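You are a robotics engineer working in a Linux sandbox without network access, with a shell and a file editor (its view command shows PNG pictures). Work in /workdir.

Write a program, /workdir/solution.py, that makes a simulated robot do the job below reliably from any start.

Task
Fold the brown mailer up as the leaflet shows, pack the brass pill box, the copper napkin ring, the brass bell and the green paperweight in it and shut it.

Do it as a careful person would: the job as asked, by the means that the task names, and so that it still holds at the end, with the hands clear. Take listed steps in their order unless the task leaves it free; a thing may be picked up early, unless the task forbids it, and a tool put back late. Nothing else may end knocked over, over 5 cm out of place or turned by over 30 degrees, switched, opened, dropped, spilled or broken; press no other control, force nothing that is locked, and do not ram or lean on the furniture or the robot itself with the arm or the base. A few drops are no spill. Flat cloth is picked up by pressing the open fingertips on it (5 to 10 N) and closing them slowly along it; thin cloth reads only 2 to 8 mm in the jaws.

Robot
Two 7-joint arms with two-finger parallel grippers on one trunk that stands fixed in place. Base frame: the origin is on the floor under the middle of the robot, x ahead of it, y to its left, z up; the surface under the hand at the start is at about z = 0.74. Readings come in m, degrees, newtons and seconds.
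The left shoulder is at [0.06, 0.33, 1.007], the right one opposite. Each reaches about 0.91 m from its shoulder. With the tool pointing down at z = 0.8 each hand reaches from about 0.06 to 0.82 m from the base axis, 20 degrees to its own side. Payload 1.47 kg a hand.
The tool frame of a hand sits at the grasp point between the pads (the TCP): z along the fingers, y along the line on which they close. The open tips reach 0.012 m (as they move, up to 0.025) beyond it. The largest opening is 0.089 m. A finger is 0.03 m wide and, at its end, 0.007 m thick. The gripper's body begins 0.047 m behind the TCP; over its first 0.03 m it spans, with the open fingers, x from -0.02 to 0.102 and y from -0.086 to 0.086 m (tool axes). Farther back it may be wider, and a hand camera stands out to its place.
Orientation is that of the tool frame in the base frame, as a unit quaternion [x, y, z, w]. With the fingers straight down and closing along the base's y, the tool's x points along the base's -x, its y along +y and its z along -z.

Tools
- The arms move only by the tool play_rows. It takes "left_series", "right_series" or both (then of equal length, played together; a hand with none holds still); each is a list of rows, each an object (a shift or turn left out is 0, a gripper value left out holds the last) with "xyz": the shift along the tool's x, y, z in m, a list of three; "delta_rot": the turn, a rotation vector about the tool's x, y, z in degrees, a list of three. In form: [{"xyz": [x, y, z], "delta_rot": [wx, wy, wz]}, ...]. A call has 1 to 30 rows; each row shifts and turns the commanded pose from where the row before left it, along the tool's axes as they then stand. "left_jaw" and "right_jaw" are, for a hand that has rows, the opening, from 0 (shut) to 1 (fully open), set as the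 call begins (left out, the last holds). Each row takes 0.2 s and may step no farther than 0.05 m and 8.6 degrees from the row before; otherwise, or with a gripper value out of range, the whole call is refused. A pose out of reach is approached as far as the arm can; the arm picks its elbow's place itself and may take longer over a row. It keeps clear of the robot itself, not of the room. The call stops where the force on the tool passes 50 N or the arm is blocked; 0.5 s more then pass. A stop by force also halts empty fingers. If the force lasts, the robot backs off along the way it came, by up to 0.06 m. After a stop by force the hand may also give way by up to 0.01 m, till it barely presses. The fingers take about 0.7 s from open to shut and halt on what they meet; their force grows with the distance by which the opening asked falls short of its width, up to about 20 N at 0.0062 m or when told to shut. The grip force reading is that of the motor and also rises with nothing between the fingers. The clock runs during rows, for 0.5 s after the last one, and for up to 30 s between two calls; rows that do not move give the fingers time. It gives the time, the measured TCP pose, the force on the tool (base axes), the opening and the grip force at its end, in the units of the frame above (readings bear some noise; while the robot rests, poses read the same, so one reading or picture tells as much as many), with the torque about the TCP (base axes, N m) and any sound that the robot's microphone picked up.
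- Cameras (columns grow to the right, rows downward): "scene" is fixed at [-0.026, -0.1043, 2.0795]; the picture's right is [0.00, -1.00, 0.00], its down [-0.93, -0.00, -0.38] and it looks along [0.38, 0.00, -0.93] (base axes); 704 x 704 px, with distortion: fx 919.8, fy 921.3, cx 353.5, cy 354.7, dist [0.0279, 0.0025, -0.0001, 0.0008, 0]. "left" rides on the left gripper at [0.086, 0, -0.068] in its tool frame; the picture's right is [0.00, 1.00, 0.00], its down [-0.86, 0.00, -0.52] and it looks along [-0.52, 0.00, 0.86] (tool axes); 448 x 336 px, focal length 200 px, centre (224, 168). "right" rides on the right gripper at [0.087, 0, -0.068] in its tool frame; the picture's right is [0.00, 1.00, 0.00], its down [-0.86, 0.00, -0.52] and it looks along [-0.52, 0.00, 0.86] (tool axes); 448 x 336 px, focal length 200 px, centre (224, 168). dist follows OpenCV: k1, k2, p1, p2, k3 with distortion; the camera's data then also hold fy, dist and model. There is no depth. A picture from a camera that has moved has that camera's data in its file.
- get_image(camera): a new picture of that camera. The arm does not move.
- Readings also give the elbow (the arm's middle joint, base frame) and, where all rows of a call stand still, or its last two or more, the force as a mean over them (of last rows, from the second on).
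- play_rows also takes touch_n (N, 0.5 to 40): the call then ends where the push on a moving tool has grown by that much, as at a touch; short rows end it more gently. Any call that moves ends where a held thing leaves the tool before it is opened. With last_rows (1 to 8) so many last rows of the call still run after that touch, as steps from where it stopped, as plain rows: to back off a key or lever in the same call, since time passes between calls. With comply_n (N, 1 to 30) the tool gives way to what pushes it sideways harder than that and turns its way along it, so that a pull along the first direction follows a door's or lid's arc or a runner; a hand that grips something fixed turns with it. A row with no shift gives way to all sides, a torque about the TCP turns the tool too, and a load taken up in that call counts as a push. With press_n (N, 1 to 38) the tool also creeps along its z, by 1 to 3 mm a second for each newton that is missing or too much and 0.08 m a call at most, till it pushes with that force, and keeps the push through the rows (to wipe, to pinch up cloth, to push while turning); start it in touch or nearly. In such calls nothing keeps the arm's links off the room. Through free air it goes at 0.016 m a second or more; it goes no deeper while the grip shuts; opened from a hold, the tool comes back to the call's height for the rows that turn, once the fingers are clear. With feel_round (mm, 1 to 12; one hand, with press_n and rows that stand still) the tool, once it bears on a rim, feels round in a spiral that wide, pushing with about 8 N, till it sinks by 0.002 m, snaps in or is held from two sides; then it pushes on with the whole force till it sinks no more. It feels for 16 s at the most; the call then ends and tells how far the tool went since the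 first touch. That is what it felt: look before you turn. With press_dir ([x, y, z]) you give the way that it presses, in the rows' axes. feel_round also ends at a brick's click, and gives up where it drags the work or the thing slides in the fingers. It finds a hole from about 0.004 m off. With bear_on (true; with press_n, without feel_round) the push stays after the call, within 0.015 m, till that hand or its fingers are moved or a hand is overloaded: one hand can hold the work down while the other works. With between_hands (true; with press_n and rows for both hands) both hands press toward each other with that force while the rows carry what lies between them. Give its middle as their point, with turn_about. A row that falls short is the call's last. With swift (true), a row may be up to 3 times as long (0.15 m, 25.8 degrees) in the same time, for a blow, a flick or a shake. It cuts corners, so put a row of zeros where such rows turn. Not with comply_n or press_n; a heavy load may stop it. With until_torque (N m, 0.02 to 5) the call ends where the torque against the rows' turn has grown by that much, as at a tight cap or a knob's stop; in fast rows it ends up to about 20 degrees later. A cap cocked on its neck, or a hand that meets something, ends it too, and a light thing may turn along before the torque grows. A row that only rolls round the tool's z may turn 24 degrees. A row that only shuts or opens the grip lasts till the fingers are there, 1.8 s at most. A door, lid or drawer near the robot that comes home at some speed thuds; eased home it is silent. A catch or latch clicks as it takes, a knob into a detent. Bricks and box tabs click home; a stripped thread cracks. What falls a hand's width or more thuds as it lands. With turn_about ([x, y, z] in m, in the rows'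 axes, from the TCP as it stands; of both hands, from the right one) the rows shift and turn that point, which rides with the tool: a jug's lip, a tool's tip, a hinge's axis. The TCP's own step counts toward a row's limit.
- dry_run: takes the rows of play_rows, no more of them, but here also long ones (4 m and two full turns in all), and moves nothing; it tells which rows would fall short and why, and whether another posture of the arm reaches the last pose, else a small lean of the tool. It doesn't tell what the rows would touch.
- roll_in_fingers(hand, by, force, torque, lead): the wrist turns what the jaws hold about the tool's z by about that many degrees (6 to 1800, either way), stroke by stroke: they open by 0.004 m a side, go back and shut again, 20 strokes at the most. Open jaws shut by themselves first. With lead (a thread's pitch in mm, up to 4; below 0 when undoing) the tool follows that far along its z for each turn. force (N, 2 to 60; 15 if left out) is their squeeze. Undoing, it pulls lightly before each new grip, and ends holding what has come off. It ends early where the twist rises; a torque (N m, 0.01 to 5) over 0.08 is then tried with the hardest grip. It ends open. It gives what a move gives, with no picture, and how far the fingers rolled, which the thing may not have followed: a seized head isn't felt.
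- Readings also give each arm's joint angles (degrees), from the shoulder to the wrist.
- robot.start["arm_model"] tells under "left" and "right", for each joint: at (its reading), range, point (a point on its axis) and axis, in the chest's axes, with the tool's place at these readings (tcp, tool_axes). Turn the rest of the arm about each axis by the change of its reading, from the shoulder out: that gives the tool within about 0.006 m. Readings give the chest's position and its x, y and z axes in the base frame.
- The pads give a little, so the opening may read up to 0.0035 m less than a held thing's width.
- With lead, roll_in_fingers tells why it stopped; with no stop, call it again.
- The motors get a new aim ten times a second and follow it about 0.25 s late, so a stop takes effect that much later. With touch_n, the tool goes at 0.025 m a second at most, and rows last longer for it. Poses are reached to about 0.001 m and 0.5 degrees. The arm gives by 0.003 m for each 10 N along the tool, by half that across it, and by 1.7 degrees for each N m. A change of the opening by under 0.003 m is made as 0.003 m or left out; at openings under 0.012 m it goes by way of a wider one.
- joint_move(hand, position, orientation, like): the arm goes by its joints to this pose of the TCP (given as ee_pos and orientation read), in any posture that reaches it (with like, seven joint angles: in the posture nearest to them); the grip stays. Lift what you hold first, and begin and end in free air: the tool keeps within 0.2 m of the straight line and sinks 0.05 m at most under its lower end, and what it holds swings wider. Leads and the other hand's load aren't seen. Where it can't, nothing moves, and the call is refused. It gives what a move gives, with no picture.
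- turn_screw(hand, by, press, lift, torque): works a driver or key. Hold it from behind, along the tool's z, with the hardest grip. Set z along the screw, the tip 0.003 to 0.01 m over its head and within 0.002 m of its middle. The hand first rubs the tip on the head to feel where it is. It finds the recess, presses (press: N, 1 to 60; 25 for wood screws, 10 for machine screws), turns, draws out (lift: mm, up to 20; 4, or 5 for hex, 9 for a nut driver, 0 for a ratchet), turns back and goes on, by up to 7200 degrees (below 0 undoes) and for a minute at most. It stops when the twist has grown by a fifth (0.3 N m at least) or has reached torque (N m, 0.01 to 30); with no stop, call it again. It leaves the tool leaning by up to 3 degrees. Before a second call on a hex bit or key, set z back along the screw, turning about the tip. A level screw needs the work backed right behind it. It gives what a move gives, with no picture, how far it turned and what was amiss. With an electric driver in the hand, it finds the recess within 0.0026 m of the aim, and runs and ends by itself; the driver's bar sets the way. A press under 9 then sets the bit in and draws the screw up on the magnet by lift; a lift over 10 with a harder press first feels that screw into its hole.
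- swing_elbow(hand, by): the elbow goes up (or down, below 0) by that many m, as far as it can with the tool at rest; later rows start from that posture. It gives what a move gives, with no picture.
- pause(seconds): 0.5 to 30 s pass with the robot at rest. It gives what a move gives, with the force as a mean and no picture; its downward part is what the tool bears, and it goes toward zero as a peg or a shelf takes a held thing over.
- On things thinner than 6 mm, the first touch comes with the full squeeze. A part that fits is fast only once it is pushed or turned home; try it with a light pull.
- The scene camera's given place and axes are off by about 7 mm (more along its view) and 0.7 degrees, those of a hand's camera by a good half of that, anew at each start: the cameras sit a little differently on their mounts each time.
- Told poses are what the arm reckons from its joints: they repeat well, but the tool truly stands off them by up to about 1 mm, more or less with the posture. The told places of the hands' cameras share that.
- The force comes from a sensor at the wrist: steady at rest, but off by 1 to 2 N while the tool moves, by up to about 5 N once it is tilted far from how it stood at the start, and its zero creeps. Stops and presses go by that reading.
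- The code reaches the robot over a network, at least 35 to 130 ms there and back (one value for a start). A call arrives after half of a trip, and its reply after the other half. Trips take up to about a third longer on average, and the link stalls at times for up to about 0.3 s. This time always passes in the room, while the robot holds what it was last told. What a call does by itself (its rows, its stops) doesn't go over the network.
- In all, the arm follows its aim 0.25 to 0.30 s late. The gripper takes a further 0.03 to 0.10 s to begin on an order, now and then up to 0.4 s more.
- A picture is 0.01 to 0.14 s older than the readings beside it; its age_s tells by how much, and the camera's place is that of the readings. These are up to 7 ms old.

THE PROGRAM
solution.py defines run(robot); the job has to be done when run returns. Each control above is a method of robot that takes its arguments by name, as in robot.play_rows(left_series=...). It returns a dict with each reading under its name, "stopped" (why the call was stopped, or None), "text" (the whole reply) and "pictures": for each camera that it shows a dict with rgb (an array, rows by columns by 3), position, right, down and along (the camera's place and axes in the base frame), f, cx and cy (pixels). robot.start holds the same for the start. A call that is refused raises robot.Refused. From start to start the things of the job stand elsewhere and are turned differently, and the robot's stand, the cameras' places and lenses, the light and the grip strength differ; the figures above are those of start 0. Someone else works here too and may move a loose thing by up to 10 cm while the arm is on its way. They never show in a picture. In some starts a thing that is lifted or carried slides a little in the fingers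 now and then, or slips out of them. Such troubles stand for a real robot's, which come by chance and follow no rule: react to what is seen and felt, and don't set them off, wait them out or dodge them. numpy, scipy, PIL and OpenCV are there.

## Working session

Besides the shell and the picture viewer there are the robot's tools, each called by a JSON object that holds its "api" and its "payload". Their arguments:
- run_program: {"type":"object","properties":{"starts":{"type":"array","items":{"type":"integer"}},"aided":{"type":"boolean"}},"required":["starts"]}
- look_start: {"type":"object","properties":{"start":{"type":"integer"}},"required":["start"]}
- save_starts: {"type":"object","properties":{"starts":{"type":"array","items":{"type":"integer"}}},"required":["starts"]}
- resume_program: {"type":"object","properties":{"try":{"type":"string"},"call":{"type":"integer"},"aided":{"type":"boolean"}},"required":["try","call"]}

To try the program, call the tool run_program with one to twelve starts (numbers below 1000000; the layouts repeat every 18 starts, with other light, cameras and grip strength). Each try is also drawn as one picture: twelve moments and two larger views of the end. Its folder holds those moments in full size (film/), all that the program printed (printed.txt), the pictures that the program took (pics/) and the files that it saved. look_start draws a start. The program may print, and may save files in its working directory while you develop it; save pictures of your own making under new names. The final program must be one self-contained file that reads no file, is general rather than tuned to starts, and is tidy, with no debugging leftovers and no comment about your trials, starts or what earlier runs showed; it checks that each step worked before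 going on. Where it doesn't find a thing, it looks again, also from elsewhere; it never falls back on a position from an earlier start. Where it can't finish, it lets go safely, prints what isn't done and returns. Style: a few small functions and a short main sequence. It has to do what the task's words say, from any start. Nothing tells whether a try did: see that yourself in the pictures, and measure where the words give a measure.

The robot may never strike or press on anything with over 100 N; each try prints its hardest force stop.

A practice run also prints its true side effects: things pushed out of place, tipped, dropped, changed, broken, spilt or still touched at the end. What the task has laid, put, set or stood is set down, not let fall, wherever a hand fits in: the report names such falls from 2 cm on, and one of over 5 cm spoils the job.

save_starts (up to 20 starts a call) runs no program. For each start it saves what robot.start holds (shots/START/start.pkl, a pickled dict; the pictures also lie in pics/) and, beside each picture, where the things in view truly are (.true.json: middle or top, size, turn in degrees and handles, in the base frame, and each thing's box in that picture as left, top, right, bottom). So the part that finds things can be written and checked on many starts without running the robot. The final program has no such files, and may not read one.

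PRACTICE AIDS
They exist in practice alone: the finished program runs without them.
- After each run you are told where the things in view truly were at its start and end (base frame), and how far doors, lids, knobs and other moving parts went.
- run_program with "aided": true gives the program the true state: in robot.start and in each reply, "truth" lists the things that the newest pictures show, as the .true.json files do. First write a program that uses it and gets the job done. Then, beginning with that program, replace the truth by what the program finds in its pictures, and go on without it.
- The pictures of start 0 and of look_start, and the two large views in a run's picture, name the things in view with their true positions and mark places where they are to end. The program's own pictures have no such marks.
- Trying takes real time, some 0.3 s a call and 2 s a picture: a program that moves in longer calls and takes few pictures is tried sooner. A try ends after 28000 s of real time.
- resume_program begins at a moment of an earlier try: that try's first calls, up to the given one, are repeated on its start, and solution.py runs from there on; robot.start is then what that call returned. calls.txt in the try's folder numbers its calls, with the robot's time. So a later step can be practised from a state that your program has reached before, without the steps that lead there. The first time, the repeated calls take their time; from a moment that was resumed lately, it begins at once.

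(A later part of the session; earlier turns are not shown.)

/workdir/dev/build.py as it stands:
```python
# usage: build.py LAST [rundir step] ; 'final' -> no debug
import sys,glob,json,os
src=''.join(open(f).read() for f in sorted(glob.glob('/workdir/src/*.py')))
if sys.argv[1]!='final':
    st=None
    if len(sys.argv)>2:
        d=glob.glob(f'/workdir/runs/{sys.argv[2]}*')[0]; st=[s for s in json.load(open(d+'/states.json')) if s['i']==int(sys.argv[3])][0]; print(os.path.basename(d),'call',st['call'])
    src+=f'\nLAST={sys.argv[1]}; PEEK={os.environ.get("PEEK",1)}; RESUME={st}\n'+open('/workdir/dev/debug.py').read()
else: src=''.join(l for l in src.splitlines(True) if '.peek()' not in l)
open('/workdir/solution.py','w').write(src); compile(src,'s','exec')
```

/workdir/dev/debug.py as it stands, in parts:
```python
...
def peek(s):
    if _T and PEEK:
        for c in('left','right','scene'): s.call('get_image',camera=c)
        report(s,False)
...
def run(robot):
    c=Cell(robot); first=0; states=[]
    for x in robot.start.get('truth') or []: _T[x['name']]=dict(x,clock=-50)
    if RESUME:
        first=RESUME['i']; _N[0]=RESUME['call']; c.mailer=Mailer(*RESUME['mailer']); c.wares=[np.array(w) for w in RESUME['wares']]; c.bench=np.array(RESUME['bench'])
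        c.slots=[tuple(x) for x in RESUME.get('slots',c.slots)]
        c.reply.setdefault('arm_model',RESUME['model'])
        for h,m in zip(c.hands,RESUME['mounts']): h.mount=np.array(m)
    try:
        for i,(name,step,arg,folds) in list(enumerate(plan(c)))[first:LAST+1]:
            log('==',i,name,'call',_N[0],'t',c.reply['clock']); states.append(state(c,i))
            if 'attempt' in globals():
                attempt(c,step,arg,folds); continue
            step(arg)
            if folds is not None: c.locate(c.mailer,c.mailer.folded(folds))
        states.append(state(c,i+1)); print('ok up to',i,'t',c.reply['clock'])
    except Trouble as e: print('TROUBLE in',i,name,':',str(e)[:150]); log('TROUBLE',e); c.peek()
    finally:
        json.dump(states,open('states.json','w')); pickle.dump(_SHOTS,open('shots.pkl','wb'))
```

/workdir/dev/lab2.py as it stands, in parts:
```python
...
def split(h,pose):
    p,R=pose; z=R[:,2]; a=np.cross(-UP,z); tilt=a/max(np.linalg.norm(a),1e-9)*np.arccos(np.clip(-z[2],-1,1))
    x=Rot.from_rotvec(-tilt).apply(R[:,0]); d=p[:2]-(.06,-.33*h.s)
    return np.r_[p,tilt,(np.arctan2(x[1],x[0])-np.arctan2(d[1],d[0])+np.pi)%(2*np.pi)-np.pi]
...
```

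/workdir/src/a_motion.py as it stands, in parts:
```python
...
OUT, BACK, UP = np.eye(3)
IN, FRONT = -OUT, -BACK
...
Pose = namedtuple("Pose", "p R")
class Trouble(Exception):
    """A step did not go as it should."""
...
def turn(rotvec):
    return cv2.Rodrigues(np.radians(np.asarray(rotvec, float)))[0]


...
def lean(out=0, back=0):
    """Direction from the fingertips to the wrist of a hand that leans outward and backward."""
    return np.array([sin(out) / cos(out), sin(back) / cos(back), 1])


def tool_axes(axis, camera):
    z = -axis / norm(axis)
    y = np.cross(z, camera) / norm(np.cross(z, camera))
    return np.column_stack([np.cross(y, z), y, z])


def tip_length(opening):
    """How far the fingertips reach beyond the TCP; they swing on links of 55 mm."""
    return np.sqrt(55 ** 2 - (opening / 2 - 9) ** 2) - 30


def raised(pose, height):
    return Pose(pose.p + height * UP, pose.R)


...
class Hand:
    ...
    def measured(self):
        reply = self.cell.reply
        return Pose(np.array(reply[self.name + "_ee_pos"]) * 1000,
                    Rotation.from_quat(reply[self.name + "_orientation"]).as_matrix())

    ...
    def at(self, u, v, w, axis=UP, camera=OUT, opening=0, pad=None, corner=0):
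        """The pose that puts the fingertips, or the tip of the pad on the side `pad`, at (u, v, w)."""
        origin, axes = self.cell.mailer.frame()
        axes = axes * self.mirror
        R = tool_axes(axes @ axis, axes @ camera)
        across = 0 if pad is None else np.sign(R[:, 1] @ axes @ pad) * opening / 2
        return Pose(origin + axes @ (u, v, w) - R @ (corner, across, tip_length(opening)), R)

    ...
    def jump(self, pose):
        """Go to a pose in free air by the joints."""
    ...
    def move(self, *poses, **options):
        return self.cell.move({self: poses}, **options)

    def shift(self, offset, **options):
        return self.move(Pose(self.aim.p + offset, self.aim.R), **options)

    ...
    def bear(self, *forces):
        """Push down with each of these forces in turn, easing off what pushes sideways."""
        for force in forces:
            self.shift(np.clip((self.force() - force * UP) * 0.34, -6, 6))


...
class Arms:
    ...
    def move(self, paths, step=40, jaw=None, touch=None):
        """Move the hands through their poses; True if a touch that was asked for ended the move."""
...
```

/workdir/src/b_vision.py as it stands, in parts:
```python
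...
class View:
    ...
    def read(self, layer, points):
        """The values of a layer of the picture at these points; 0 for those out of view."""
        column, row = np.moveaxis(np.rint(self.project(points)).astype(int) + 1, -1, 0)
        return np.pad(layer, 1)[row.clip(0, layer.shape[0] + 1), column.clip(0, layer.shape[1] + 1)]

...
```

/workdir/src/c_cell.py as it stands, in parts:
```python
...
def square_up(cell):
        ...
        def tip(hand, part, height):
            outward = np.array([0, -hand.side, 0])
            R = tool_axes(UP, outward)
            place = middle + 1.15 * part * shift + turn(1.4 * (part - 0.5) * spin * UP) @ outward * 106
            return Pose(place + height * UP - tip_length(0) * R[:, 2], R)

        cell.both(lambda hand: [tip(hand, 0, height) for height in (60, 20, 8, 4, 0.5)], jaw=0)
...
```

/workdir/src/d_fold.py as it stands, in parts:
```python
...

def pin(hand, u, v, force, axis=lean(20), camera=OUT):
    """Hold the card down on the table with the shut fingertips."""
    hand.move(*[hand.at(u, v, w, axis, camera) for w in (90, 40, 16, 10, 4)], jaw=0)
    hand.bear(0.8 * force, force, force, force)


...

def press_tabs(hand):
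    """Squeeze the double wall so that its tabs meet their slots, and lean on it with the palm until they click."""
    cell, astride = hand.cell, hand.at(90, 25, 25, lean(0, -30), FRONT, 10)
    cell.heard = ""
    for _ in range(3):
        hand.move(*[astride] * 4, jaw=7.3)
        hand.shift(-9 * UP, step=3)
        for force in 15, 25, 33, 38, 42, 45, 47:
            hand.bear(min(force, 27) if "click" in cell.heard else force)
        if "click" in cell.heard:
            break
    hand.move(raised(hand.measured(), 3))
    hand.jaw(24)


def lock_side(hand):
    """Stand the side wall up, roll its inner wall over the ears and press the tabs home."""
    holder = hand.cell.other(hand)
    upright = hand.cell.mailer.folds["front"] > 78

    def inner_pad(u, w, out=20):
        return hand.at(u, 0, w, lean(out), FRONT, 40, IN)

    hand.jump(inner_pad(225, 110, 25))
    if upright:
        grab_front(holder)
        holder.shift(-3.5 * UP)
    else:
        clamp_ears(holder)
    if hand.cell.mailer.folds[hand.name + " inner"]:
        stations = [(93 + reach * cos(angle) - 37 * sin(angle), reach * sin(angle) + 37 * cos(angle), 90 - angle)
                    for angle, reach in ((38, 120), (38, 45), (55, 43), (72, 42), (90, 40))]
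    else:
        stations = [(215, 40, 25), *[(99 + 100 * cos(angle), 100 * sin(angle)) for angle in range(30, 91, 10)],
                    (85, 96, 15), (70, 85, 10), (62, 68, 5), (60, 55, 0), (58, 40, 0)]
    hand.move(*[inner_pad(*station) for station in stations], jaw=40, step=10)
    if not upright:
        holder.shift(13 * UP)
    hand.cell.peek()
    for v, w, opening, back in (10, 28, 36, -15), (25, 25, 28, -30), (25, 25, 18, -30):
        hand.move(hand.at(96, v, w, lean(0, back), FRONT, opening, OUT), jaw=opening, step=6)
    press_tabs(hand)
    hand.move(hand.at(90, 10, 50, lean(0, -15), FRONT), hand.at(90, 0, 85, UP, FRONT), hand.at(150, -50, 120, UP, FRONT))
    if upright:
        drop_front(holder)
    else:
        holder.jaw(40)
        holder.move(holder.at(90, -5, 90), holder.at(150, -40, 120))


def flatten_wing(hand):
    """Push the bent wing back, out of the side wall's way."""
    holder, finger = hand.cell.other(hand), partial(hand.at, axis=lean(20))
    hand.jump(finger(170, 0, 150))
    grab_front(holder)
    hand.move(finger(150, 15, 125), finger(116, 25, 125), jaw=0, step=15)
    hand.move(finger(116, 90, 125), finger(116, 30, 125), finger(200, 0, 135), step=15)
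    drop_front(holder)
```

View /tmp/m.png

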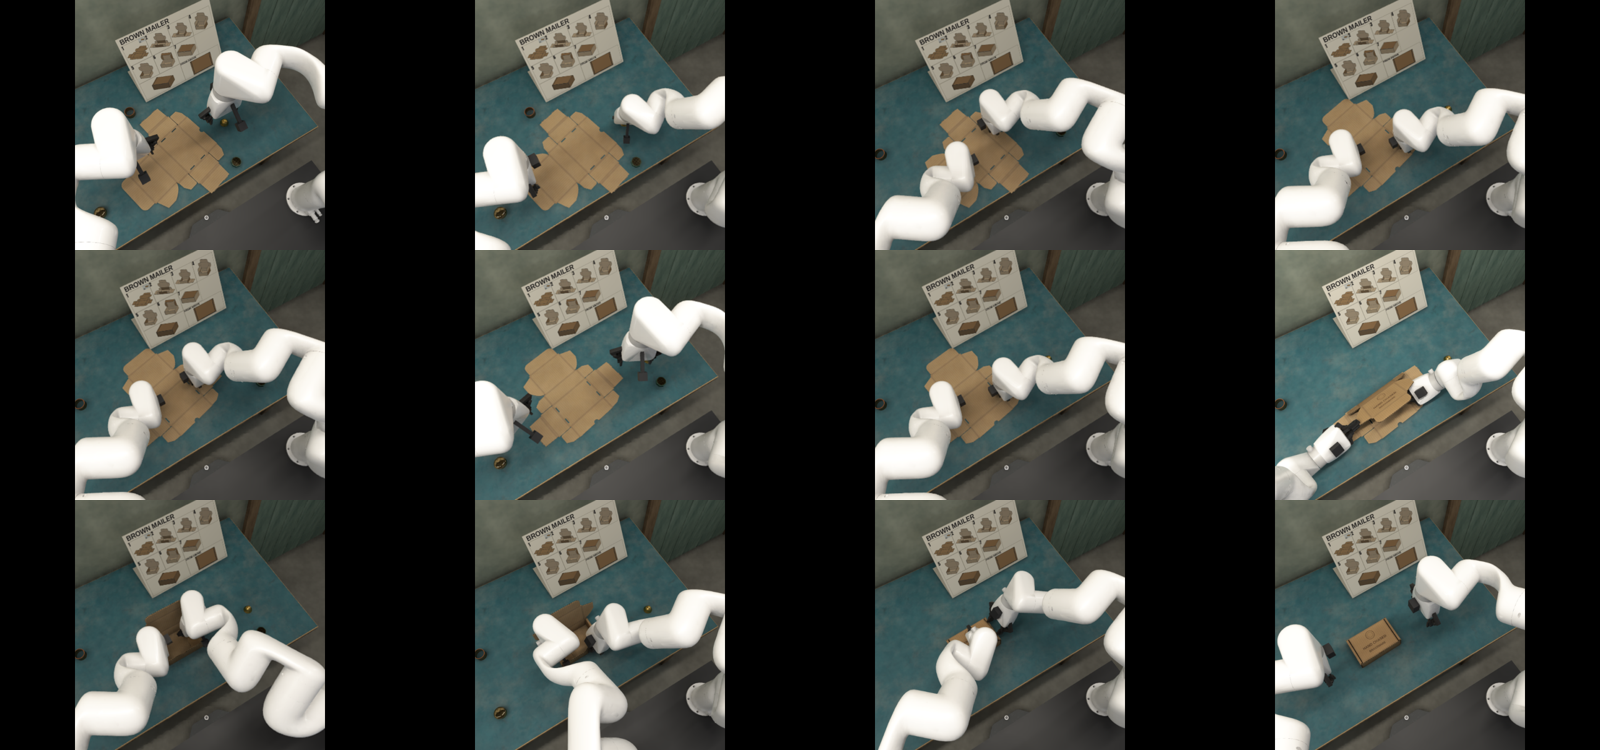

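```bash
cd /workdir; python3 - <<'E'
import pickle,json,glob
from PIL import Image
import numpy as np
for f in glob.glob('shots/4/pics/*scene*.true.json'):
    t=json.load(open(f))
    for x in (t if isinstance(t,list) else t.get('things',t)):
        if 'mailer ' not in x['name']: print(x)
S=pickle.load(open('runs/081_start4/shots.pkl','rb'))
ims=[]
for n,name,cam,pic,tr in S:
    if 66<n<86: print(n,name,cam,np.round(pic['position'],3),[x['name'] for x in tr if 'mailer' not in x['name']]); ims.append(np.array(pic['rgb']))
Image.fromarray(np.hstack(ims).astype('uint8')).save('/tmp/m.png')
E
sed -n 66,86p runs/081_start4/calls.txt | cut -c1-150
```

```text
{'name': 'brown mailer', 'centre': [0.479, -0.027, 0.741], 'size': [0.186, 0.118, 0.003], 'yaw': 16.0, 'tilt': 0, 'foot_top_z': [0.74, 0.743], 'box': [232, 351, 376, 490]}
{'name': 'brass pill box', 'centre': [0.412, 0.369, 0.751], 'size': [0.045, 0.045, 0.023], 'yaw': 113.0, 'tilt': 0, 'foot_top_z': [0.74, 0.763], 'box': [53, 582, 90, 615]}
{'name': 'copper napkin ring', 'centre': [0.738, 0.095, 0.753], 'size': [0.044, 0.044, 0.026], 'yaw': -118.0, 'tilt': 0, 'foot_top_z': [0.74, 0.766], 'box': [139, 302, 171, 333]}
{'name': 'brass bell', 'centre': [0.49, -0.242, 0.756], 'size': [0.038, 0.038, 0.033], 'yaw': -176.0, 'tilt': 0, 'foot_top_z': [0.74, 0.773], 'box': [408, 334, 433, 357]}
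{'name': 'green paperweight', 'centre': [0.314, -0.187, 0.749], 'size': [0.041, 0.041, 0.018], 'yaw': -12.0, 'tilt': 0, 'foot_top_z': [0.74, 0.758], 'box': [439, 441, 470, 472]}
68 sight left [0.75  0.078 0.979] ['brass pill box', 'copper napkin ring', 'brass bell', 'green paperweight']
70 pick left [0.639 0.048 0.85 ] ['brass pill box', 'copper napkin ring', 'brass bell', 'green paperweight', 'leaflet']
84 look_from left [0.421 0.277 1.04 ] ['brass pill box', 'copper napkin ring', 'brass bell', 'green paperweight']
85 look_from right [ 0.422 -0.277  1.042] ['brass pill box', 'copper napkin ring', 'brass bell', 'green paperweight']
66 86.8 s joint_move
67 89.7 s play_rows
68 89.8 s get_image
69 93.9 s play_rows
70 94.0 s get_image
71 96.3 s play_rows
72 97.2 s play_rows
73 98.9 s play_rows
74 100.6 s play_rows
75 103.7 s play_rows
76 104.5 s play_rows
77 106.5 s play_rows
78 108.0 s play_rows
79 109.0 s play_rows
80 110.5 s play_rows
81 111.7 s play_rows
82 117.3 s joint_move
83 122.6 s joint_move
84 122.7 s get_image
85 122.8 s get_image
86 125.6 s play_rows
```

View /tmp/m.png

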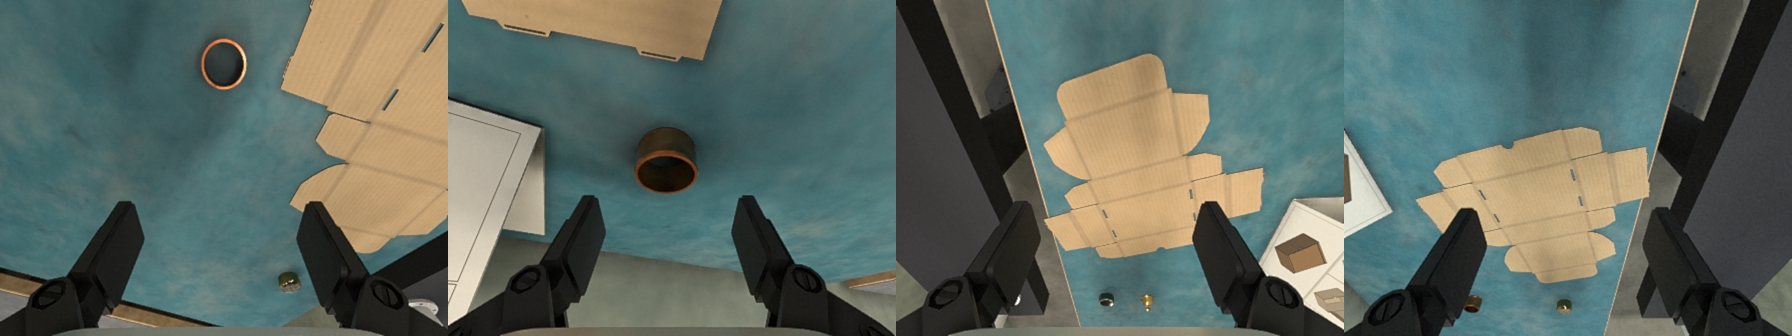

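```bash
cd /workdir; for s in 1 4 9 16; do echo "### $s"; grep "press_tabs" runs/081_start$s/log.txt | python3 -c "
import sys,re
for l in sys.stdin:
    ps=re.findall(r'([LR]) \[([^\]]*)\] F\[([^\]]*)\] (op\S+)',l)
    p=[q for q in ps if 80<float(q[1].split()[0])<100 and float(q[1].split()[1])>15]
    print(l.split()[0],*p[0],'CLICK' if 'click' in l else '')
"; grep "SEE" runs/081_start$s/log.txt | tail -1 | cut -c1-250; done
```

```text
### 1
237 R 89.9 24.9 26.  0.2 0. 2.8 op9.6/15 
238 R 90.2 25.2 25.5 0.9 -7.4 20.7 op9.6/16 
239 R 90.3 25.2 25.4 0. -0.3 15.2 op9.6/16 
240 R 90.3 25.3 25.2 0.4 -2.8 20.8 op9.6/16 
241 R 90.2 25.4 23.1 1.2 -1.1 25.  op9.6/17 CLICK
242 R 90.2 25.5 22.6 -0.4 -0.1 24.1 op9.6/16 
243 R 90.1 25.5 22.  0.5 0.6 24.5 op9.6/16 
244 R 90. 25.6 21.1 -0.5 -0.2 24.4 op9.6/16 
245 R 90.1 25.6 20.4 -0.7 -0.1 24.4 op9.6/16 
246 R 89.6 25.8 23.6 1.4 0. -0.4 op9.6/16 
247 R 90.1 25.2 23.4 1.2 0.8 -0.4 op23.6/0 
301 L 90.3 25.1 25.8 -0.8 -2.1 4.8 op9.6/10 
302 L 90.3 25.8 23.5 -0.5 -6.2 15.2 op9.6/11 CLICK
303 L 90.2 25.9 23.2 -0.8 -2.1 14.1 op9.6/10 
304 L 90.1 25.9 21.2 -0.5 -0.8 16.8 op9.6/11 
305 L 90.1 25.9 18.1 -0. 0.9 16.4 op9.6/11 
306 L 90.2 25.9 14.8 -0.4 -1.4 18.4 op9.6/11 
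307 L 90.1 25.8 14.4 0. -1.2 22.3 op9.6/11 
308 L 89.8 26. 14.  -0.9 -0.7 24.8 op9.6/10 
309 L 89.8 25.9 13.7 0. -2. 25.6 op9.6/10 
310 L 90. 26. 15.9 -0.5 -1.8 -0.1 op9.6/10 
311 L 90.3 26.4 16.4 0.5 -0.2 -0.2 op24.0/0 
  SEE [513.7  -5.  740. ] -90.2 err [-0.  -0.3] -0.2 tilt 0 q781/781 fw=90/89 bw=92/91 l=90/90 tf=90/90 lfe=90/90 lbe=90/ llw=91/90 low=90/90 lwt=94/86 liw=90/94 rfe=90/ rbe=90/ rlw=93/91 row=89/90 rwt=96/80 riw=90/99
### 4
692 R 90.2 24. 26.2 0.8 -1.5 2.2 op10.8/10 
693 R 90.2 25.8 21.6 0.7 -2.1 10.4 op10.3/8 
694 R 90. 26. 20.2 0.5 -0.8 10.4 op10.3/8 CLICK
695 R 90.1 26.6 15.8 -0.1 2.1 10.6 op10.3/9 
696 R 89.9 26. 14.  0.3 -4.6 23.1 op10.3/9 
697 R 90. 25.9 13.4 -1.2 -1. 25.  op10.3/8 
698 R 90.1 26. 13.2 -1.1 0.4 27.8 op10.3/9 
699 R 90. 26. 13.1 -0.1 -0.3 26.2 op10.3/8 
700 R 90. 26. 13. -0.3 -0.1 26.2 op10.3/8 
701 R 90.2 26.3 16.4 -0.8 -0.8 0.2 op10.3/9 
702 R 90.1 26.3 15.5 -0.6 0.1 0.3 op23.5/0 
789 L 91.1 25.4 26.7 -1.3 -0.7 2.7 op9.7/8 
790 L 91.1 26.2 22.4 -0.8 -2. 10.1 op9.7/9 CLICK
791 L 91.2 26.3 20.5 -0.5 -0.3 9.9 op9.7/9 
792 L 91.2 26.7 15.7 -0.6 -0.5 10.2 op9.7/9 
793 L 91.1 26.7 14.  0.7 -3.5 19.  op9.7/9 
794 L 91.1 26.7 13.9 0.1 -3.6 23.1 op9.7/8 
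795 L 91.1 26.6 13.6 -0.3 0.1 23.8 op9.7/8 
796 L 91.1 26.4 13.3 -0.1 -0.9 25.9 op9.7/8 
797 L 91. 26.3 12.9 0.1 -0.5 26.2 op9.7/8 
798 L 91.2 25.4 13.9 -1.5 -2.2 -0.4 op9.7/8 
799 L 90.6 26.7 15.7 -0.6 -0.1 -0.6 op24.0/0 
  SEE [512.9  -4.4 740. ] -87.1 err [-0.5  0.9] -0.1 tilt 0 q881/882 fw=89/89 bw=92/91 l=90/90 tf=90/89 lfe=90/90 lbe=90/ llw=90/89 low=89/90 lwt=88/88 liw=90/91 rfe=90/ rbe=90/ rlw=94/90 row=90/90 rwt=99/86 riw=89/93
### 9
256 R 89.6 24.7 26.6 0.2 -2.1 3.3 op12.5/12 
257 R 89.9 25.7 23.7 -0.7 -5.4 14.6 op11.3/10 
258 R 89.9 25.9 22.5 -0.3 0. 11.2 op10.8/9 
259 R 90. 25.7 19.3 -0.5 0.2 13.8 op10.8/10 
260 R 89.6 25.7 14.8 1. -2.7 17.1 op10.8/8 
261 R 89.7 25.3 13.4 -0.9 -5.3 29.5 op10.8/8 CLICK
262 R 89.8 25.1 12.9 -0.9 0.8 25.1 op10.8/9 
263 R 89.9 25.4 13.  -1.1 -2.4 28.6 op10.8/8 
264 R 89.8 25.4 13.  -0.9 0.6 25.7 op10.8/9 
265 R 89.3 25.7 16.1 -0.3 -2.3 -0.2 op10.8/8 
266 R 89.2 25.8 16.1 -1. -0.8 0.  op24.0/0 
319 L 90.8 25. 26.7 0.7 -1.5 5.6 op10.3/9 
320 L 90.9 26.2 23.8 0.8 -5.2 16.  op10.3/10 
321 L 91.1 26.3 23.5 0.5 -0.9 13.8 op10.3/9 
322 L 90.9 26.3 22.4 -0.4 1. 16.2 op10.3/10 
323 L 90.8 26.5 17.2 -0.5 -0. 17.7 op10.3/11 
324 L 90.8 26.6 15.5 -0.2 -3.9 28.3 op10.3/10 
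325 L 90.8 26.6 15.  0.3 -2.6 35.1 op10.3/10 
326 L 91.3 26. 12.3 -1.7 -3.2 38.9 op10.1/8 CLICK
327 L 91.3 25.9 12.1 -1.3 3. 30.1 op10.1/8 
328 L 91.6 24.7 13.1 -0.6 -1.6 -1.6 op9.6/8 
329 L 91.2 25.9 14.8 0.6 0.1 0.8 op24.0/0 
  SEE [514.3   4.3 740. ] -86.5 err [-0.3  0.3] 0.5 tilt 0 q829/829 fw=89/89 bw=93/91 l=90/89 tf=90/91 lfe=90/90 lbe=90/ llw=92/89 low=91/90 lwt=91/91 liw=90/88 rfe=90/ rbe=90/ rlw=93/89 row=91/90 rwt=91/86 riw=90/94
### 16
319 R 89.9 24.9 25.8 0.4 1.4 2.9 op10.8/7 
320 R 89.8 25.7 22.2 1.3 -1.3 13.  op10.3/8 
321 R 90. 25.6 21.1 1.2 -0.6 12.8 op10.3/8 
322 R 89.7 25.9 17.2 -0. -1.2 12.8 op10.3/8 
323 R 90.2 25.8 14.8 0.6 -1.2 20.7 op9.7/6 
324 R 90.3 25.2 13.4 -0.2 -3.4 31.6 op9.7/6 
325 R 90.4 25.3 12.3 -1.1 -1.1 37.1 op9.7/6 CLICK
326 R 90.3 25. 11.9 -1.9 1.9 29.2 op9.7/5 
327 R 90.3 25. 11.9 -0.9 0.5 28.  op9.7/5 
328 R 90.2 24.8 14.  0.5 0.8 0.1 op9.7/5 
329 R 90. 25.1 14.3 0.5 0.8 0.2 op23.9/0 
382 L 88.8 24.7 26.1 -0.9 -2.2 2.1 op16.8/16 
383 L 91.6 25.2 26.3 2.1 -8.4 19.9 op9.7/19 
384 L 91.6 25.3 26.1 1.3 0.4 12.3 op9.7/18 
385 L 91.6 25.3 26.  0.4 -1.8 19.1 op9.7/18 
386 L 91.7 25.6 24.9 1.2 -6.1 27.5 op9.7/18 CLICK
387 L 91.7 25.6 24.8 -0.6 0.2 25.2 op9.7/18 
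388 L 91.7 25.7 24.7 0.6 -1.1 25.6 op9.7/18 
389 L 91.7 25.6 24.6 -0.4 0.6 26.1 op9.7/19 
390 L 91.7 25.6 24.6 -0.5 0.7 25.9 op9.7/19 
391 L 91.8 24.8 26.  0.4 -0.8 -3.9 op9.7/19 
392 L 91.4 24.9 26.  0.6 1.2 -0.4 op23.7/0 
  SEE [533.8  -4.6 740. ] -89.2 err [ 0.6 -0.2] -0.2 tilt 0 q835/835 fw=90/89 bw=92/91 l=90/89 tf=90/91 lfe=90/90 lbe=90/ llw=89/89 low=90/90 lwt=93/84 liw=90/96 rfe=90/ rbe=90/ rlw=95/90 row=90/90 rwt=94/87 riw=90/92
```

```bash
cd /workdir; for s in 1 9 16; do echo "### $s"; dev/L 081_start$s 4 | sed '/^== 5/,$d' | grep -A1 " pin " | cut -c1-190 | sed 's/J\[[^]]*\]//g'; done; grep -h -o "click.*" runs/081_start*/log.txt | sort | uniq -c; grep -h -o ".\{20\}click" runs/081_start*/log.txt | head -3
```

```text
### 1
  133 pin  R [77. -45.3 16. ] F[-1.9 -5.8 31.6] op0.0/23    
  134 pin  R [76.9 -45.9 15.8] F[-3.9 -3. 27.1] op0.0/23    
  135 pin  R [76.9 -46. 15.2] F[-2.6 -3. 28.3] op0.0/23    
  136 pin  R [76.8 -46.3 15.4] F[-1.4 -1.1 27. ] op0.0/22    
  137 pin  R [76.9 -46.5 15. ] F[0. -0.4 27.8] op0.0/23    
  138 raise_walls  L [110.9 -37. 94.5] F[0.6 -4.8 10.3] op3.6/26  | R [76.9 -46.6 15.8] F[0. -1.6 29.6] op0.0/23    
### 9
  110 pin  R [79.6 -47. 25.7] F[-1.3 -1.7 3.7] op0.0/0  stopped in row 6 (right hand): the force on the tool passed its limit at 55  
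  TROUBLE stopped in row 6 (right hand): the force on the tool passed its limit at 55 N (the readings are from after the stop); the commanded pose is now the measured one
--
  152 pin  R [77.7 -44.6 15.9] F[-3.3 -5.9 31.6] op0.0/22    
  153 pin  R [77.9 -45.2 16.1] F[-4.4 -3.5 27.3] op0.0/22    
  154 pin  R [77.8 -45.4 16. ] F[-2.3 -1.2 27.3] op0.0/23    
  155 pin  R [77.8 -45.6 15.8] F[-0.9 -1.6 27.2] op0.0/22    
  156 pin  R [77.8 -45.7 15.8] F[-0.1 -0.5 27.4] op0.0/23    
  157 raise_walls  L [110.7 -37.4 95.2] F[-3.6 -4.2 10.8] op4.1/26  | R [77.5 -46. 16.1] F[0.7 -1.1 28.5] op0.0/23    
### 16
  215 pin  R [77.6 -44.3 15.8] F[-5.2 -6.4 27.8] op0.0/22    
  216 pin  R [77.6 -44.8 16.4] F[-2.5 -3. 24.5] op0.0/22    
  217 pin  R [77.5 -45. 16. ] F[-2.3 -2.3 25.7] op0.0/23    
  218 pin  R [77.4 -45.3 15.8] F[-1.4 -1. 25.8] op0.0/22    
  219 pin  R [77.3 -45.1 15. ] F[-1.2 -2.4 27.2] op0.0/23    
  220 raise_walls  L [109.8 -37.4 95.4] F[-2.6 -2.7 8.2] op3.9/25  | R [77.5 -45.5 15.8] F[-0.6 -2.6 28.3] op0.0/23    
      8 click, click 
-58 131 86 11 153]  click
-64 130 86 20 159]  click
-54 128 82 12 154]  click
```

```bash
cd /workdir; dev/L 081_start4 9 | sed '/^== 10/,$d' | cut -c1-190 | sed 's/J\[[^]]*\]//g'; grep -B14 -A8 "TROUBLE" runs/081_start16/log.txt | grep -v look_from| sed 's/J\[[^]]*\]//g' | cut -c1-160
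```

```text
== 9 flatten the wing call 710 t 1027.4
  711 flatten_wing jm L [173.7 -0.2 161.3] F[-0.2 0.2 -1.1] op88.9/0    
  712 grab_front jm R [39.1 -66.1 142.8] F[-0.4 0.1 0.3] op88.4/0    
  713 grab_front  R [36.5 -60.8 36. ] F[-0.5 -0.1 0.1] op64.5/0    
  714 grab_front  R [34.9 -60.6 31.4] F[-0.5 -0.2 0.1] op2.9/25    
  715 flatten_wing  L [116.1 24.9 124. ] F[2.7 -1.3 -0.6] op0.0/23    
  716 flatten_wing  L [199.8 -0.1 135.1] F[-1. 0.4 -0.8] op0.0/22    
  717 drop_front  R [35.1 -60.5 31.6] F[-0.3 0. 1.1] op2.9/25    
  718 drop_front  R [36.8 -61. 35.8] F[-0.4 0. -0.1] op64.5/0    
  719 drop_front  R [36.5 -66.2 135.8] F[-0.8 -0.1 0.1] op64.5/0    
  SEE [508.5  -9.8 740. ] -88.3 err [-0.2  0.5] -0.3 tilt 0 q1176/1247 fw=87/ bw=86/ lfe=79/80 lbe=80/ llw=18/18 rfe=90/90 rbe=90/90 row=92/90 rwt=91/86 riw=90/93
  MOVED leaflet [ 852. -198.  873.] -> [ 862. -229.  873.] tilt 0 t 100.6 1075.2
  745 flatten_wing jm L [174.7 -0.3 160.9] F[-0.9 0.4 -0.4] op88.9/0    
  746 grab_front jm R [38.8 -66.4 142.7] F[-0.3 0. 0.2] op88.4/0    
  747 grab_front  R [36.5 -61.1 35.6] F[-0.5 -0.2 0. ] op63.6/0    
  748 grab_front  R [34.9 -61. 31.5] F[-0.4 0.1 0.1] op2.9/25    
  749 flatten_wing  L [116.2 24.8 124.8] F[-0.9 0.2 -0.6] op0.0/23    
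  750 flatten_wing  L [200.1 0.2 135.2] F[-0.7 0.3 -0.7] op0.0/22    
  751 drop_front  R [34.9 -61. 31.5] F[-0.6 0.2 0.1] op2.9/26    
  752 drop_front  R [36.5 -60.9 36.2] F[-0.4 0. 0.1] op64.5/0    
  753 drop_front  R [36.8 -66.6 136. ] F[-0.4 -0.3 0. ] op64.5/0    
  SEE [507.5  -9.7 740. ] -88.1 err [0.8 0.5] -0.1 tilt 0 q1167/1236 fw=88/ bw=86/ lfe=79/80 lbe=81/ llw=-2/-4 rfe=90/90 rbe=90/ row=91/90 rwt=91/86 riw=90/93
  50 clear_space  L [40.4 458.3 48.2] F[-0. 0.1 -0.7] op42.8/17    
  51 put  L [40.2 458.7 32.3] F[-0.1 0.3 -0.5] op42.8/17    
  52 put  L [39.7 458. 8. ] F[0. 0.3 0.1] op42.8/16  stopped in row 1 (left hand): the force on the tool changed by as much as w  
  53 put  L [39.9 457.9 9. ] F[0. 0.3 -0.1] op49.9/0    
  54 put  L [41.5 458.4 58.9] F[-0. 0.2 -0.3] op49.9/0    
  55 clear_space  L [42. 458.1 159.5] F[0. 0.4 -0.4] op49.9/0    
  56 pick jm L [85. 402.6 221.9] F[0.3 -0.2 -0.3] op49.9/0    
  57 sight  L [-73.7 402.7 161.5] F[0.3 -0.1 -0.1] op88.8/0    
  59 pick  L [-8.5 372. 54.9] F[-0.1 0.3 -0.3] op75.9/0    
  61 pick  L [-7.7 373. 14.8] F[-0.2 0.3 -0.1] op75.9/0    
  62 pick  L [-7.7 373.1 15. ] F[-0. 0.5 -0.3] op75.9/0    
  63 pick  L [-9.1 373.7 8.7] F[-0.1 0.2 -0.1] op44.4/22    
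  64 pick  L [-9.2 373.7 48.6] F[-0.2 0.4 -0.8] op44.4/22    
  65 clear_space  L [-54.3 422.3 47.5] F[-0.2 -0.3 -0.5] op37.3/1    
  TROUBLE a ware slipped out of the fingers
  PEEK [629.1 -71.  740. ] 13.9 err [ 0.1 -0.1] -0.1 tilt 0 
  69 let_go  L [-54.3 422.1 47.5] F[-0.2 0.5 -0.4] op35.7/0  stopped in row 1 (left hand): the held thing left the tool; the commanded p  
  70 let_go  L [-54.1 422.1 49.8] F[-0.1 0.3 -0.6] op35.7/0    
  71 let_go  L [-53.8 421.9 51.4] F[-0.1 0.4 -0.4] op49.7/0    
  72 let_go  L [-40.4 413.5 118.8] F[-0.2 0.4 -0.5] op49.7/0    
  73 let_go  L [-40.9 413.6 178.5] F[0. 0.2 -0.5] op49.7/0    
  74 let_go  R [-187. -283.7 161.1] F[0.3 -0.4 0. ] op50.4/0    
  75 let_go  R [-187.2 -283.1 163.8] F[0.1 -0.4 -0.2] op64.4/0    
```

```bash
cd /workdir; grep -h -B1 "^== 9" runs/081*/log.txt | grep SEE | cut -c1-200; grep -h -B1 "^== 10" runs/081*/log.txt | grep SEE | cut -c1-200;  grep -h -A7 "^== 9" runs/081*/log.txt | grep "flatten_wing  L .11" | cut -c1-100
python3 - <<'E'
import re
def sub(f,a,b):
    s=open(f).read(); assert s.count(a)==1,(f,a,s.count(a)); open(f,'w').write(s.replace(a,b))
sub('src/c_cell.py','''            outward = np.array([0, -hand.side, 0])
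            R = tool_axes(UP, outward)
            place = middle + 1.15 * part * shift + turn(1.4 * (part - 0.5) * spin * UP) @ outward * 106
            return Pose(place + height * UP - tip_length(0) * R[:, 2], R)
''','''            outward = turn((part - 0.5) * spin * UP) @ (0, -hand.side, 0)
            return Pose(middle + part * shift + 106 * outward + (height + tip_length(0)) * UP, tool_axes(UP, outward))
''')
sub('src/d_fold.py','''    hand.move(*[hand.at(u, v, w, axis, camera) for w in (90, 40, 16, 10, 4)], jaw=0)
''','''    hand.move(*[hand.at(u, v, w, axis) for w in (90, 40, 22)], jaw=0)
    hand.move(hand.at(u, v, 0, axis), touch=8)
''')
sub('src/d_fold.py','def pin(hand, u, v, force, axis=lean(20), camera=OUT):','def pin(hand, u, v, force, axis=lean(20)):')
s=open('src/d_fold.py').read()
a=s.index('def press_tabs'); b=s.index('def lock_side')
s=s[:a]+'''def press_tabs(hand):
    """Squeeze the double wall so that its tabs meet their slots, and lean on it with the palm until they click."""
    cell, astride = hand.cell, hand.at(90, 25, 25, lean(0, -30), FRONT, 10)
    for _ in range(3):
        hand.move(*[astride] * 4, jaw=7.3)
        hand.shift(-9 * UP, step=3)
        for force in 15, 25, 33, 38, 42, 45, 47:
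            hand.bear(force)
            if "click" in cell.heard:
                hand.move(*[raised(hand.measured(), 2)] * 4, jaw=24)
                hand.move(raised(astride, -11), step=4)
                hand.bear(20, 28, 30, 30)
                return
    raise Trouble("the tabs do not click")


'''+s[b:]
s=s.replace('''    hand.jump(inner_pad(225, 110, 25))
''','''    hand.jump(inner_pad(225, 110, 25))
    hand.cell.heard = ""
''')
s=s.replace('''    hand.move(finger(116, 90, 125), finger(116, 30, 125), finger(200, 0, 135), step=15)
''','''    hand.cell.peek()
    hand.move(finger(116, 55, 125), step=15)
    hand.cell.peek()
    hand.move(finger(116, 90, 125), step=15)
    hand.cell.peek()
    hand.move(finger(116, 30, 125), finger(200, 0, 135), step=15)
''')
open('src/d_fold.py','w').write(s)
E
python3 dev/build.py 9 081_start4 9
```

```text
  SEE [506.1  -5.  740. ] -88.9 err [1.  0.1] 0.1 tilt 0 q1175/1243 fw=90/ bw=88/ lfe=86/84 lbe=84/81 llw=20/20 rfe=90/90 rbe=90/ row=90/90 rwt=90/80 riw=90/99
  SEE [529.5  -7.  740. ] -89.4 err [-0.   0.5] 0.6 tilt 0 q1092/1146 fw=86/ bw=89/ lfe=82/79 lbe=77/78 llw=21/22 rfe=90/90 rbe=90/ row=91/90 rwt=90/87 riw=90/92
  SEE [509.  -10.2 740. ] -88.4 err [0.2 1. ] 0.6 tilt 0 q1169/1242 fw=90/ bw=89/ l=0/3 lfe=79/80 lbe=77/79 llw=20/22 rfe=90/ rbe=90/90 row=91/90 rwt=91/86 riw=90/93
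  SEE [511.4   1.7 740. ] -87.6 err [0.3 0.4] 0.4 tilt 0 q1106/1190 fw=90/ bw=89/ lfe=84/80 lbe=85/80 llw=19/20 rfe=90/ rbe=90/ row=91/90 rwt=90/86 riw=90/94
  SEE [505.2  -5.3 740. ] -88.9 err [ 1.3 -0.8] 0.1 tilt 0 q1205/1270 fw=87/ bw=86/ lfe=85/84 lbe=86/81 llw=-3/-4 rfe=90/90 rbe=90/ row=90/90 rwt=90/80 riw=90/99
  SEE [528.5  -7.7 740. ] -89.5 err [ 0.7 -0.5] -0.5 tilt 0 q1074/1210 fw=87/87 bw=86/87 lfe=82/79 lbe=85/ llw=-4/-4 rfe=90/90 rbe=90/90 row=90/90 rwt=90/87 riw=90/92
  SEE [507.5  -9.7 740. ] -88.1 err [0.8 0.5] -0.1 tilt 0 q1167/1236 fw=88/ bw=86/ lfe=79/80 lbe=81/ llw=-2/-4 rfe=90/90 rbe=90/ row=91/90 rwt=91/86 riw=90/93
  SEE [510.7   2.3 740. ] -87.6 err [-0.3 -0.3] 0.4 tilt 0 q1198/1289 fw=87/ bw=86/ lfe=84/80 lbe=86/80 llw=-3/-4 rfe=90/90 rbe=90/ row=90/90 rwt=90/86 riw=90/94
  260 flatten_wing  L [116.1 25.1 124.2] F[0.4 -0.4 0.1] op0.0/22 J[-18 121 31 47 88]   
  342 flatten_wing  L [115.8 24.9 125.1] F[-0.3 0.8 -0.1] op0.0/23 J[-8 115 29 48 89]   
  715 flatten_wing  L [116.1 24.9 124. ] F[2.7 -1.3 -0.6] op0.0/23 J[-17 120 31 47 89]   
  279 flatten_wing  L [116.2 25.1 124.8] F[-0.9 0.2 0.1] op0.0/23 J[-18 121 31 46 88]   
081_start4 call 710
```

{"api": "resume_program", "payload": {"try": "081_start4", "call": 710, "aided": true}}

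```text
start 4: the program crashed; ended at 1028 s after 0 calls; force stops 0; side effects: none; picture: runs/082_start4/film.png
truly, at the start (base frame, m): brown mailer middle [0.479, -0.027, 0.741], turned 16.0 degrees; brass pill box middle [0.412, 0.369, 0.751], turned 113.0 degrees; brown mailer inside top [0.478, -0.023, 0.743], turned 16.0 degrees; copper napkin ring middle [0.738, 0.095, 0.753], turned -118.0 degrees; brass bell middle [0.49, -0.242, 0.756], turned -176.0 degrees; green paperweight middle [0.314, -0.187, 0.749], turned -12.0 degrees; brown mailer lid middle [0.431, 0.141, 0.741], turned to -0.0 degrees (shut 90.0, open 0.0); brown mailer left front ear middle [0.391, -0.142, 0.741], turned to -0.0 degrees (shut 90.0, open 0.0); brown mailer back wall middle [0.455, 0.058, 0.741], turned to -0.0 degrees (shut 90.0, open 0.0); brown mailer tuck flap middle [0.408, 0.22, 0.741], turned to -0.0 degrees (shut 90.0, open 0.0); brown mailer right lid wing middle [0.53, 0.17, 0.741], turned to 0.0 degrees (shut 90.0, open 0.0); brown mailer front wall middle [0.503, -0.111, 0.741], turned to 0.0 degrees (shut 90.0, open 0.0); brown mailer left lid wing middle [0.331, 0.114, 0.741], turned to 0.0 degrees (shut 90.0, open 0.0); brown mailer right back ear middle [0.567, 0.088, 0.741], turned to 0.0 degrees (shut 90.0, open 0.0); brown mailer left outer wall middle [0.361, -0.061, 0.741], turned to -0.0 degrees (shut 90.0, open 0.0); brown mailer left wall top middle [0.33, -0.069, 0.741], turned to 0.0 degrees (shut 90.0, open 0.0)
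truly, at the end (base frame, m): brown mailer middle [0.508, -0.01, 0.741], turned -89.0 degrees; brass pill box middle [0.412, 0.369, 0.751], turned 113.0 degrees; brown mailer inside top [0.512, -0.01, 0.743], turned -89.0 degrees; copper napkin ring middle [0.668, 0.351, 0.753], turned -96.0 degrees; brass bell middle [0.49, -0.367, 0.756], turned 168.0 degrees; green paperweight middle [0.371, -0.353, 0.749], turned -30.0 degrees; brown mailer right lid wing middle [0.572, -0.112, 0.858], turned to -0.1 degrees (shut 90.0, open 0.0); brown mailer left lid wing middle [0.56, 0.093, 0.858], turned to 21.5 degrees (shut 90.0, open 0.0); brown mailer right wall top middle [0.51, -0.1, 0.8], turned to 86.4 degrees (shut 90.0, open 0.0); brown mailer tuck flap middle [0.569, -0.009, 0.94], turned to 1.1 degrees (shut 90.0, open 0.0); brown mailer right front ear middle [0.478, -0.101, 0.769], turned to 89.5 degrees (shut 90.0, open 0.0); brown mailer right outer wall middle [0.51, -0.104, 0.771], turned to 89.5 degrees (shut 90.0, open 0.0); brown mailer right inner wall middle [0.51, -0.096, 0.771], turned to 92.8 degrees (shut 90.0, open 0.0); brown mailer left front ear middle [0.473, 0.083, 0.769], turned to 80.3 degrees (shut 90.0, open 0.0); brown mailer left inner wall middle [0.504, 0.177, 0.742], turned to 0.0 degrees (shut 90.0, open 0.0); brown mailer left wall top middle [0.505, 0.145, 0.742], turned to 0.1 degrees (shut 90.0, open 0.0)
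truly, parts that move: brown mailer lid turns from 90 (shut) to 0 (open) degrees: -0 at the start, -1.8 to 14.9 on the way, 3 at the end; brown mailer left front ear turns from 90 (shut) to 0 (open) degrees: -0 at the start, -0 to 158.5 on the way, 80.3 at the end; brown mailer back wall turns from 90 (shut) to 0 (open) degrees: -0 at the start, -0.4 to 87.8 on the way, 86.9 at the end; brown mailer tuck flap turns from 90 (shut) to 0 (open) degrees: -0 at the start, -0 to 1.5 on the way, 1.1 at the end; brown mailer right lid wing turns from 90 (shut) to 0 (open) degrees: 0 at the start, -5.4 to 0.1 on the way, -0.1 at the end; brown mailer front wall turns from 90 (shut) to 0 (open) degrees: 0 at the start, 0 to 92.3 on the way, 91 at the end; brown mailer left lid wing turns from 90 (shut) to 0 (open) degrees: 0 at the start, 0 to 61.5 on the way, 21.5 at the end; brown mailer right back ear turns from 90 (shut) to 0 (open) degrees: 0 at the start, 0 to 154.4 on the way, 89.5 at the end
Traceback (most recent call last):
  File "solution.py", line 1038, in run
    attempt(c,step,arg,folds); continue
    ~~~~~~~^^^^^^^^^^^^^^^^^^
  File "solution.py", line 939, in attempt
    clear_space(cell)
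    ~~~~~~~~~~~^^^^^^
  File "solution.py", line 534, in clear_space
    safe = (cell.clearance > 60) & (distance(places) > 340) & (abs(places[..., 1]) > 350)
            ^^^^^^^^^^^^^^^^^^^
TypeError: '>' not supported between instances of 'NoneType' and 'int'
```

```bash
cd /workdir; d=$(ls -d runs/* | tail -1); echo $d; dev/L $(basename $d) | sed 's/J\[[^]]*\]//g'
```

```text
runs/082_start4
== 9 flatten the wing call 710 t 1027.5
```

```bash
cd /workdir; sed -i "s/        c.slots=\[tuple(x)/        c.clearance=np.full(GRID.shape[:2],100.); c.slots=[tuple(x)/" dev/debug.py; python3 dev/build.py 9 081_start4 9; cat > dev/LL <<'E'
#!/bin/bash
d=$(ls -d /workdir/runs/* | tail -1); echo $d; /workdir/dev/L $(basename $d) $1 | sed 's/J\[[^]]*\]//g'
E
chmod +x dev/LL
```

```text
081_start4 call 710
```

{"api": "resume_program", "payload": {"try": "081_start4", "call": 710, "aided": true}}

```text
start 4: the program ran to its end; ended at 1052 s after 25 calls; force stops 0; side effects: none; picture: runs/083_start4/film.png
truly, at the start (base frame, m): brown mailer middle [0.479, -0.027, 0.741], turned 16.0 degrees; brass pill box middle [0.412, 0.369, 0.751], turned 113.0 degrees; brown mailer inside top [0.478, -0.023, 0.743], turned 16.0 degrees; copper napkin ring middle [0.738, 0.095, 0.753], turned -118.0 degrees; brass bell middle [0.49, -0.242, 0.756], turned -176.0 degrees; green paperweight middle [0.314, -0.187, 0.749], turned -12.0 degrees; brown mailer lid middle [0.431, 0.141, 0.741], turned to -0.0 degrees (shut 90.0, open 0.0); brown mailer left front ear middle [0.391, -0.142, 0.741], turned to -0.0 degrees (shut 90.0, open 0.0); brown mailer back wall middle [0.455, 0.058, 0.741], turned to -0.0 degrees (shut 90.0, open 0.0); brown mailer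 tuck flap middle [0.408, 0.22, 0.741], turned to -0.0 degrees (shut 90.0, open 0.0); brown mailer right lid wing middle [0.53, 0.17, 0.741], turned to 0.0 degrees (shut 90.0, open 0.0); brown mailer front wall middle [0.503, -0.111, 0.741], turned to 0.0 degrees (shut 90.0, open 0.0); brown mailer left lid wing middle [0.331, 0.114, 0.741], turned to 0.0 degrees (shut 90.0, open 0.0); brown mailer right back ear middle [0.567, 0.088, 0.741], turned to 0.0 degrees (shut 90.0, open 0.0); brown mailer left outer wall middle [0.361, -0.061, 0.741], turned to -0.0 degrees (shut 90.0, open 0.0); brown mailer left wall top middle [0.33, -0.069, 0.741], turned to 0.0 degrees (shut 90.0, open 0.0)
truly, at the end (base frame, m): brown mailer middle [0.508, -0.009, 0.742], turned -88.0 degrees; brass pill box middle [0.412, 0.369, 0.751], turned 113.0 degrees; brown mailer inside top [0.512, -0.009, 0.743], turned -88.0 degrees; copper napkin ring middle [0.668, 0.351, 0.753], turned -96.0 degrees; brass bell middle [0.49, -0.367, 0.756], turned 168.0 degrees; green paperweight middle [0.371, -0.353, 0.749], turned -30.0 degrees; brown mailer right lid wing middle [0.577, -0.111, 0.858], turned to -0.1 degrees (shut 90.0, open 0.0); brown mailer left lid wing middle [0.573, 0.096, 0.858], turned to -4.0 degrees (shut 90.0, open 0.0); brown mailer right wall top middle [0.51, -0.1, 0.8], turned to 86.4 degrees (shut 90.0, open 0.0); brown mailer right front ear middle [0.476, -0.1, 0.77], turned to 89.5 degrees (shut 90.0, open 0.0); brown mailer tuck flap middle [0.58, -0.007, 0.939], turned to 1.1 degrees (shut 90.0, open 0.0); brown mailer right outer wall middle [0.51, -0.103, 0.771], turned to 89.5 degrees (shut 90.0, open 0.0); brown mailer left front ear middle [0.47, 0.084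, 0.77], turned to 80.1 degrees (shut 90.0, open 0.0); brown mailer right inner wall middle [0.51, -0.096, 0.771], turned to 92.9 degrees (shut 90.0, open 0.0); brown mailer left inner wall middle [0.502, 0.177, 0.742], turned to -0.0 degrees (shut 90.0, open 0.0); brown mailer right back ear middle [0.545, -0.098, 0.771], turned to 89.5 degrees (shut 90.0, open 0.0)
truly, parts that move: brown mailer lid turns from 90 (shut) to 0 (open) degrees: -0 at the start, -9.2 to 4.2 on the way, -1.4 at the end; brown mailer left front ear turns from 90 (shut) to 0 (open) degrees: -0 at the start, -0 to 80.3 on the way, 80.1 at the end; brown mailer back wall turns from 90 (shut) to 0 (open) degrees: -0 at the start, -0 to 87.5 on the way, 86.9 at the end; brown mailer tuck flap turns from 90 (shut) to 0 (open) degrees: -0 at the start, -0 to 1.1 on the way, 1.1 at the end; brown mailer right lid wing turns from 90 (shut) to 0 (open) degrees: 0 at the start, -0.1 to 0 on the way, -0.1 at the end; brown mailer front wall turns from 90 (shut) to 0 (open) degrees: 0 at the start, 0 to 91 on the way, 87.3 at the end; brown mailer left lid wing turns from 90 (shut) to 0 (open) degrees: 0 at the start, -28.9 to 41.3 on the way, -4 at the end; brown mailer right back ear turns from 90 (shut) to 0 (open) degrees: 0 at the start, 0 to 89.5 on the way, 89.5 at the end
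ok up to 9 t 1052.2
```

```bash
cd /workdir; dev/LL
```

```text
/workdir/runs/083_start4
== 9 flatten the wing call 710 t 1027.5
  711 flatten_wing jm L [174.7 -0.1 161.3] F[-0.4 0.4 -0.6] op88.9/0    
  712 grab_front jm R [38.8 -66.6 142.3] F[-0.4 0. 0. ] op88.4/0    
  713 grab_front  R [36.9 -61.2 35.8] F[-0.4 -0.1 0. ] op64.5/0    
  714 grab_front  R [35.3 -61. 31.4] F[-0.3 -0.2 0.1] op2.9/25    
  715 flatten_wing  L [117.3 24.9 123.7] F[2.4 -1.2 -0.9] op0.0/22    
  PEEK [509.  -10.2 740. ] -88.4 err [-2.9 -0.9] 1.6 tilt 0 [89.5, 86.4, 92.9] tab u 85.49 w 1.01 fw=87 bw=87 lfe=80 lbe=79 llw=41 rfe=90 rbe=90 row=90 rwt=86 riw=93
  719 flatten_wing  L [117.8 54.9 125.4] F[3.7 -1.8 0.4] op0.0/23    
  PEEK [509.  -10.2 740. ] -88.4 err [-4.9 -2.9] 2.6 tilt 0 [89.5, 86.4, 92.9] tab u 85.49 w 1.01 fw=87 bw=84 l=-9 lfe=80 lbe=79 llw=32 rfe=90 rbe=90 row=90 rwt=86 riw=93
  723 flatten_wing  L [117.2 88.9 123.7] F[1.3 -1.4 -0.3] op0.0/23    
  PEEK [509.  -10.2 740. ] -88.4 err [-1.9 -1.9] 1.6 tilt 1 [89.5, 86.4, 92.9] tab u 85.49 w 1.01 fw=87 bw=85 l=-5 lfe=80 lbe=79 llw=-29 rfe=90 row=90 rwt=86 riw=93
  727 flatten_wing  L [200.3 -0.8 135.4] F[-0.6 -0. -0.6] op0.0/22    
  728 drop_front  R [35.6 -61. 31.9] F[-1. -0.4 2.3] op2.9/25    
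  729 drop_front  R [36.3 -60.9 35.8] F[-0.6 0. 0.1] op64.5/0    
  730 drop_front  R [36.9 -66.7 136.5] F[-0.1 -0.2 0.1] op64.5/0    
  SEE [507.8  -9.6 740. ] -88.3 err [ 0.6 -0.2] -0.3 tilt 0 q1193/1270 fw=88/ bw=86/ lfe=79/80 lbe=78/79 llw=-2/-4 rfe=90/90 rbe=90/90 row=91/90 rwt=91/86 riw=90/93
```

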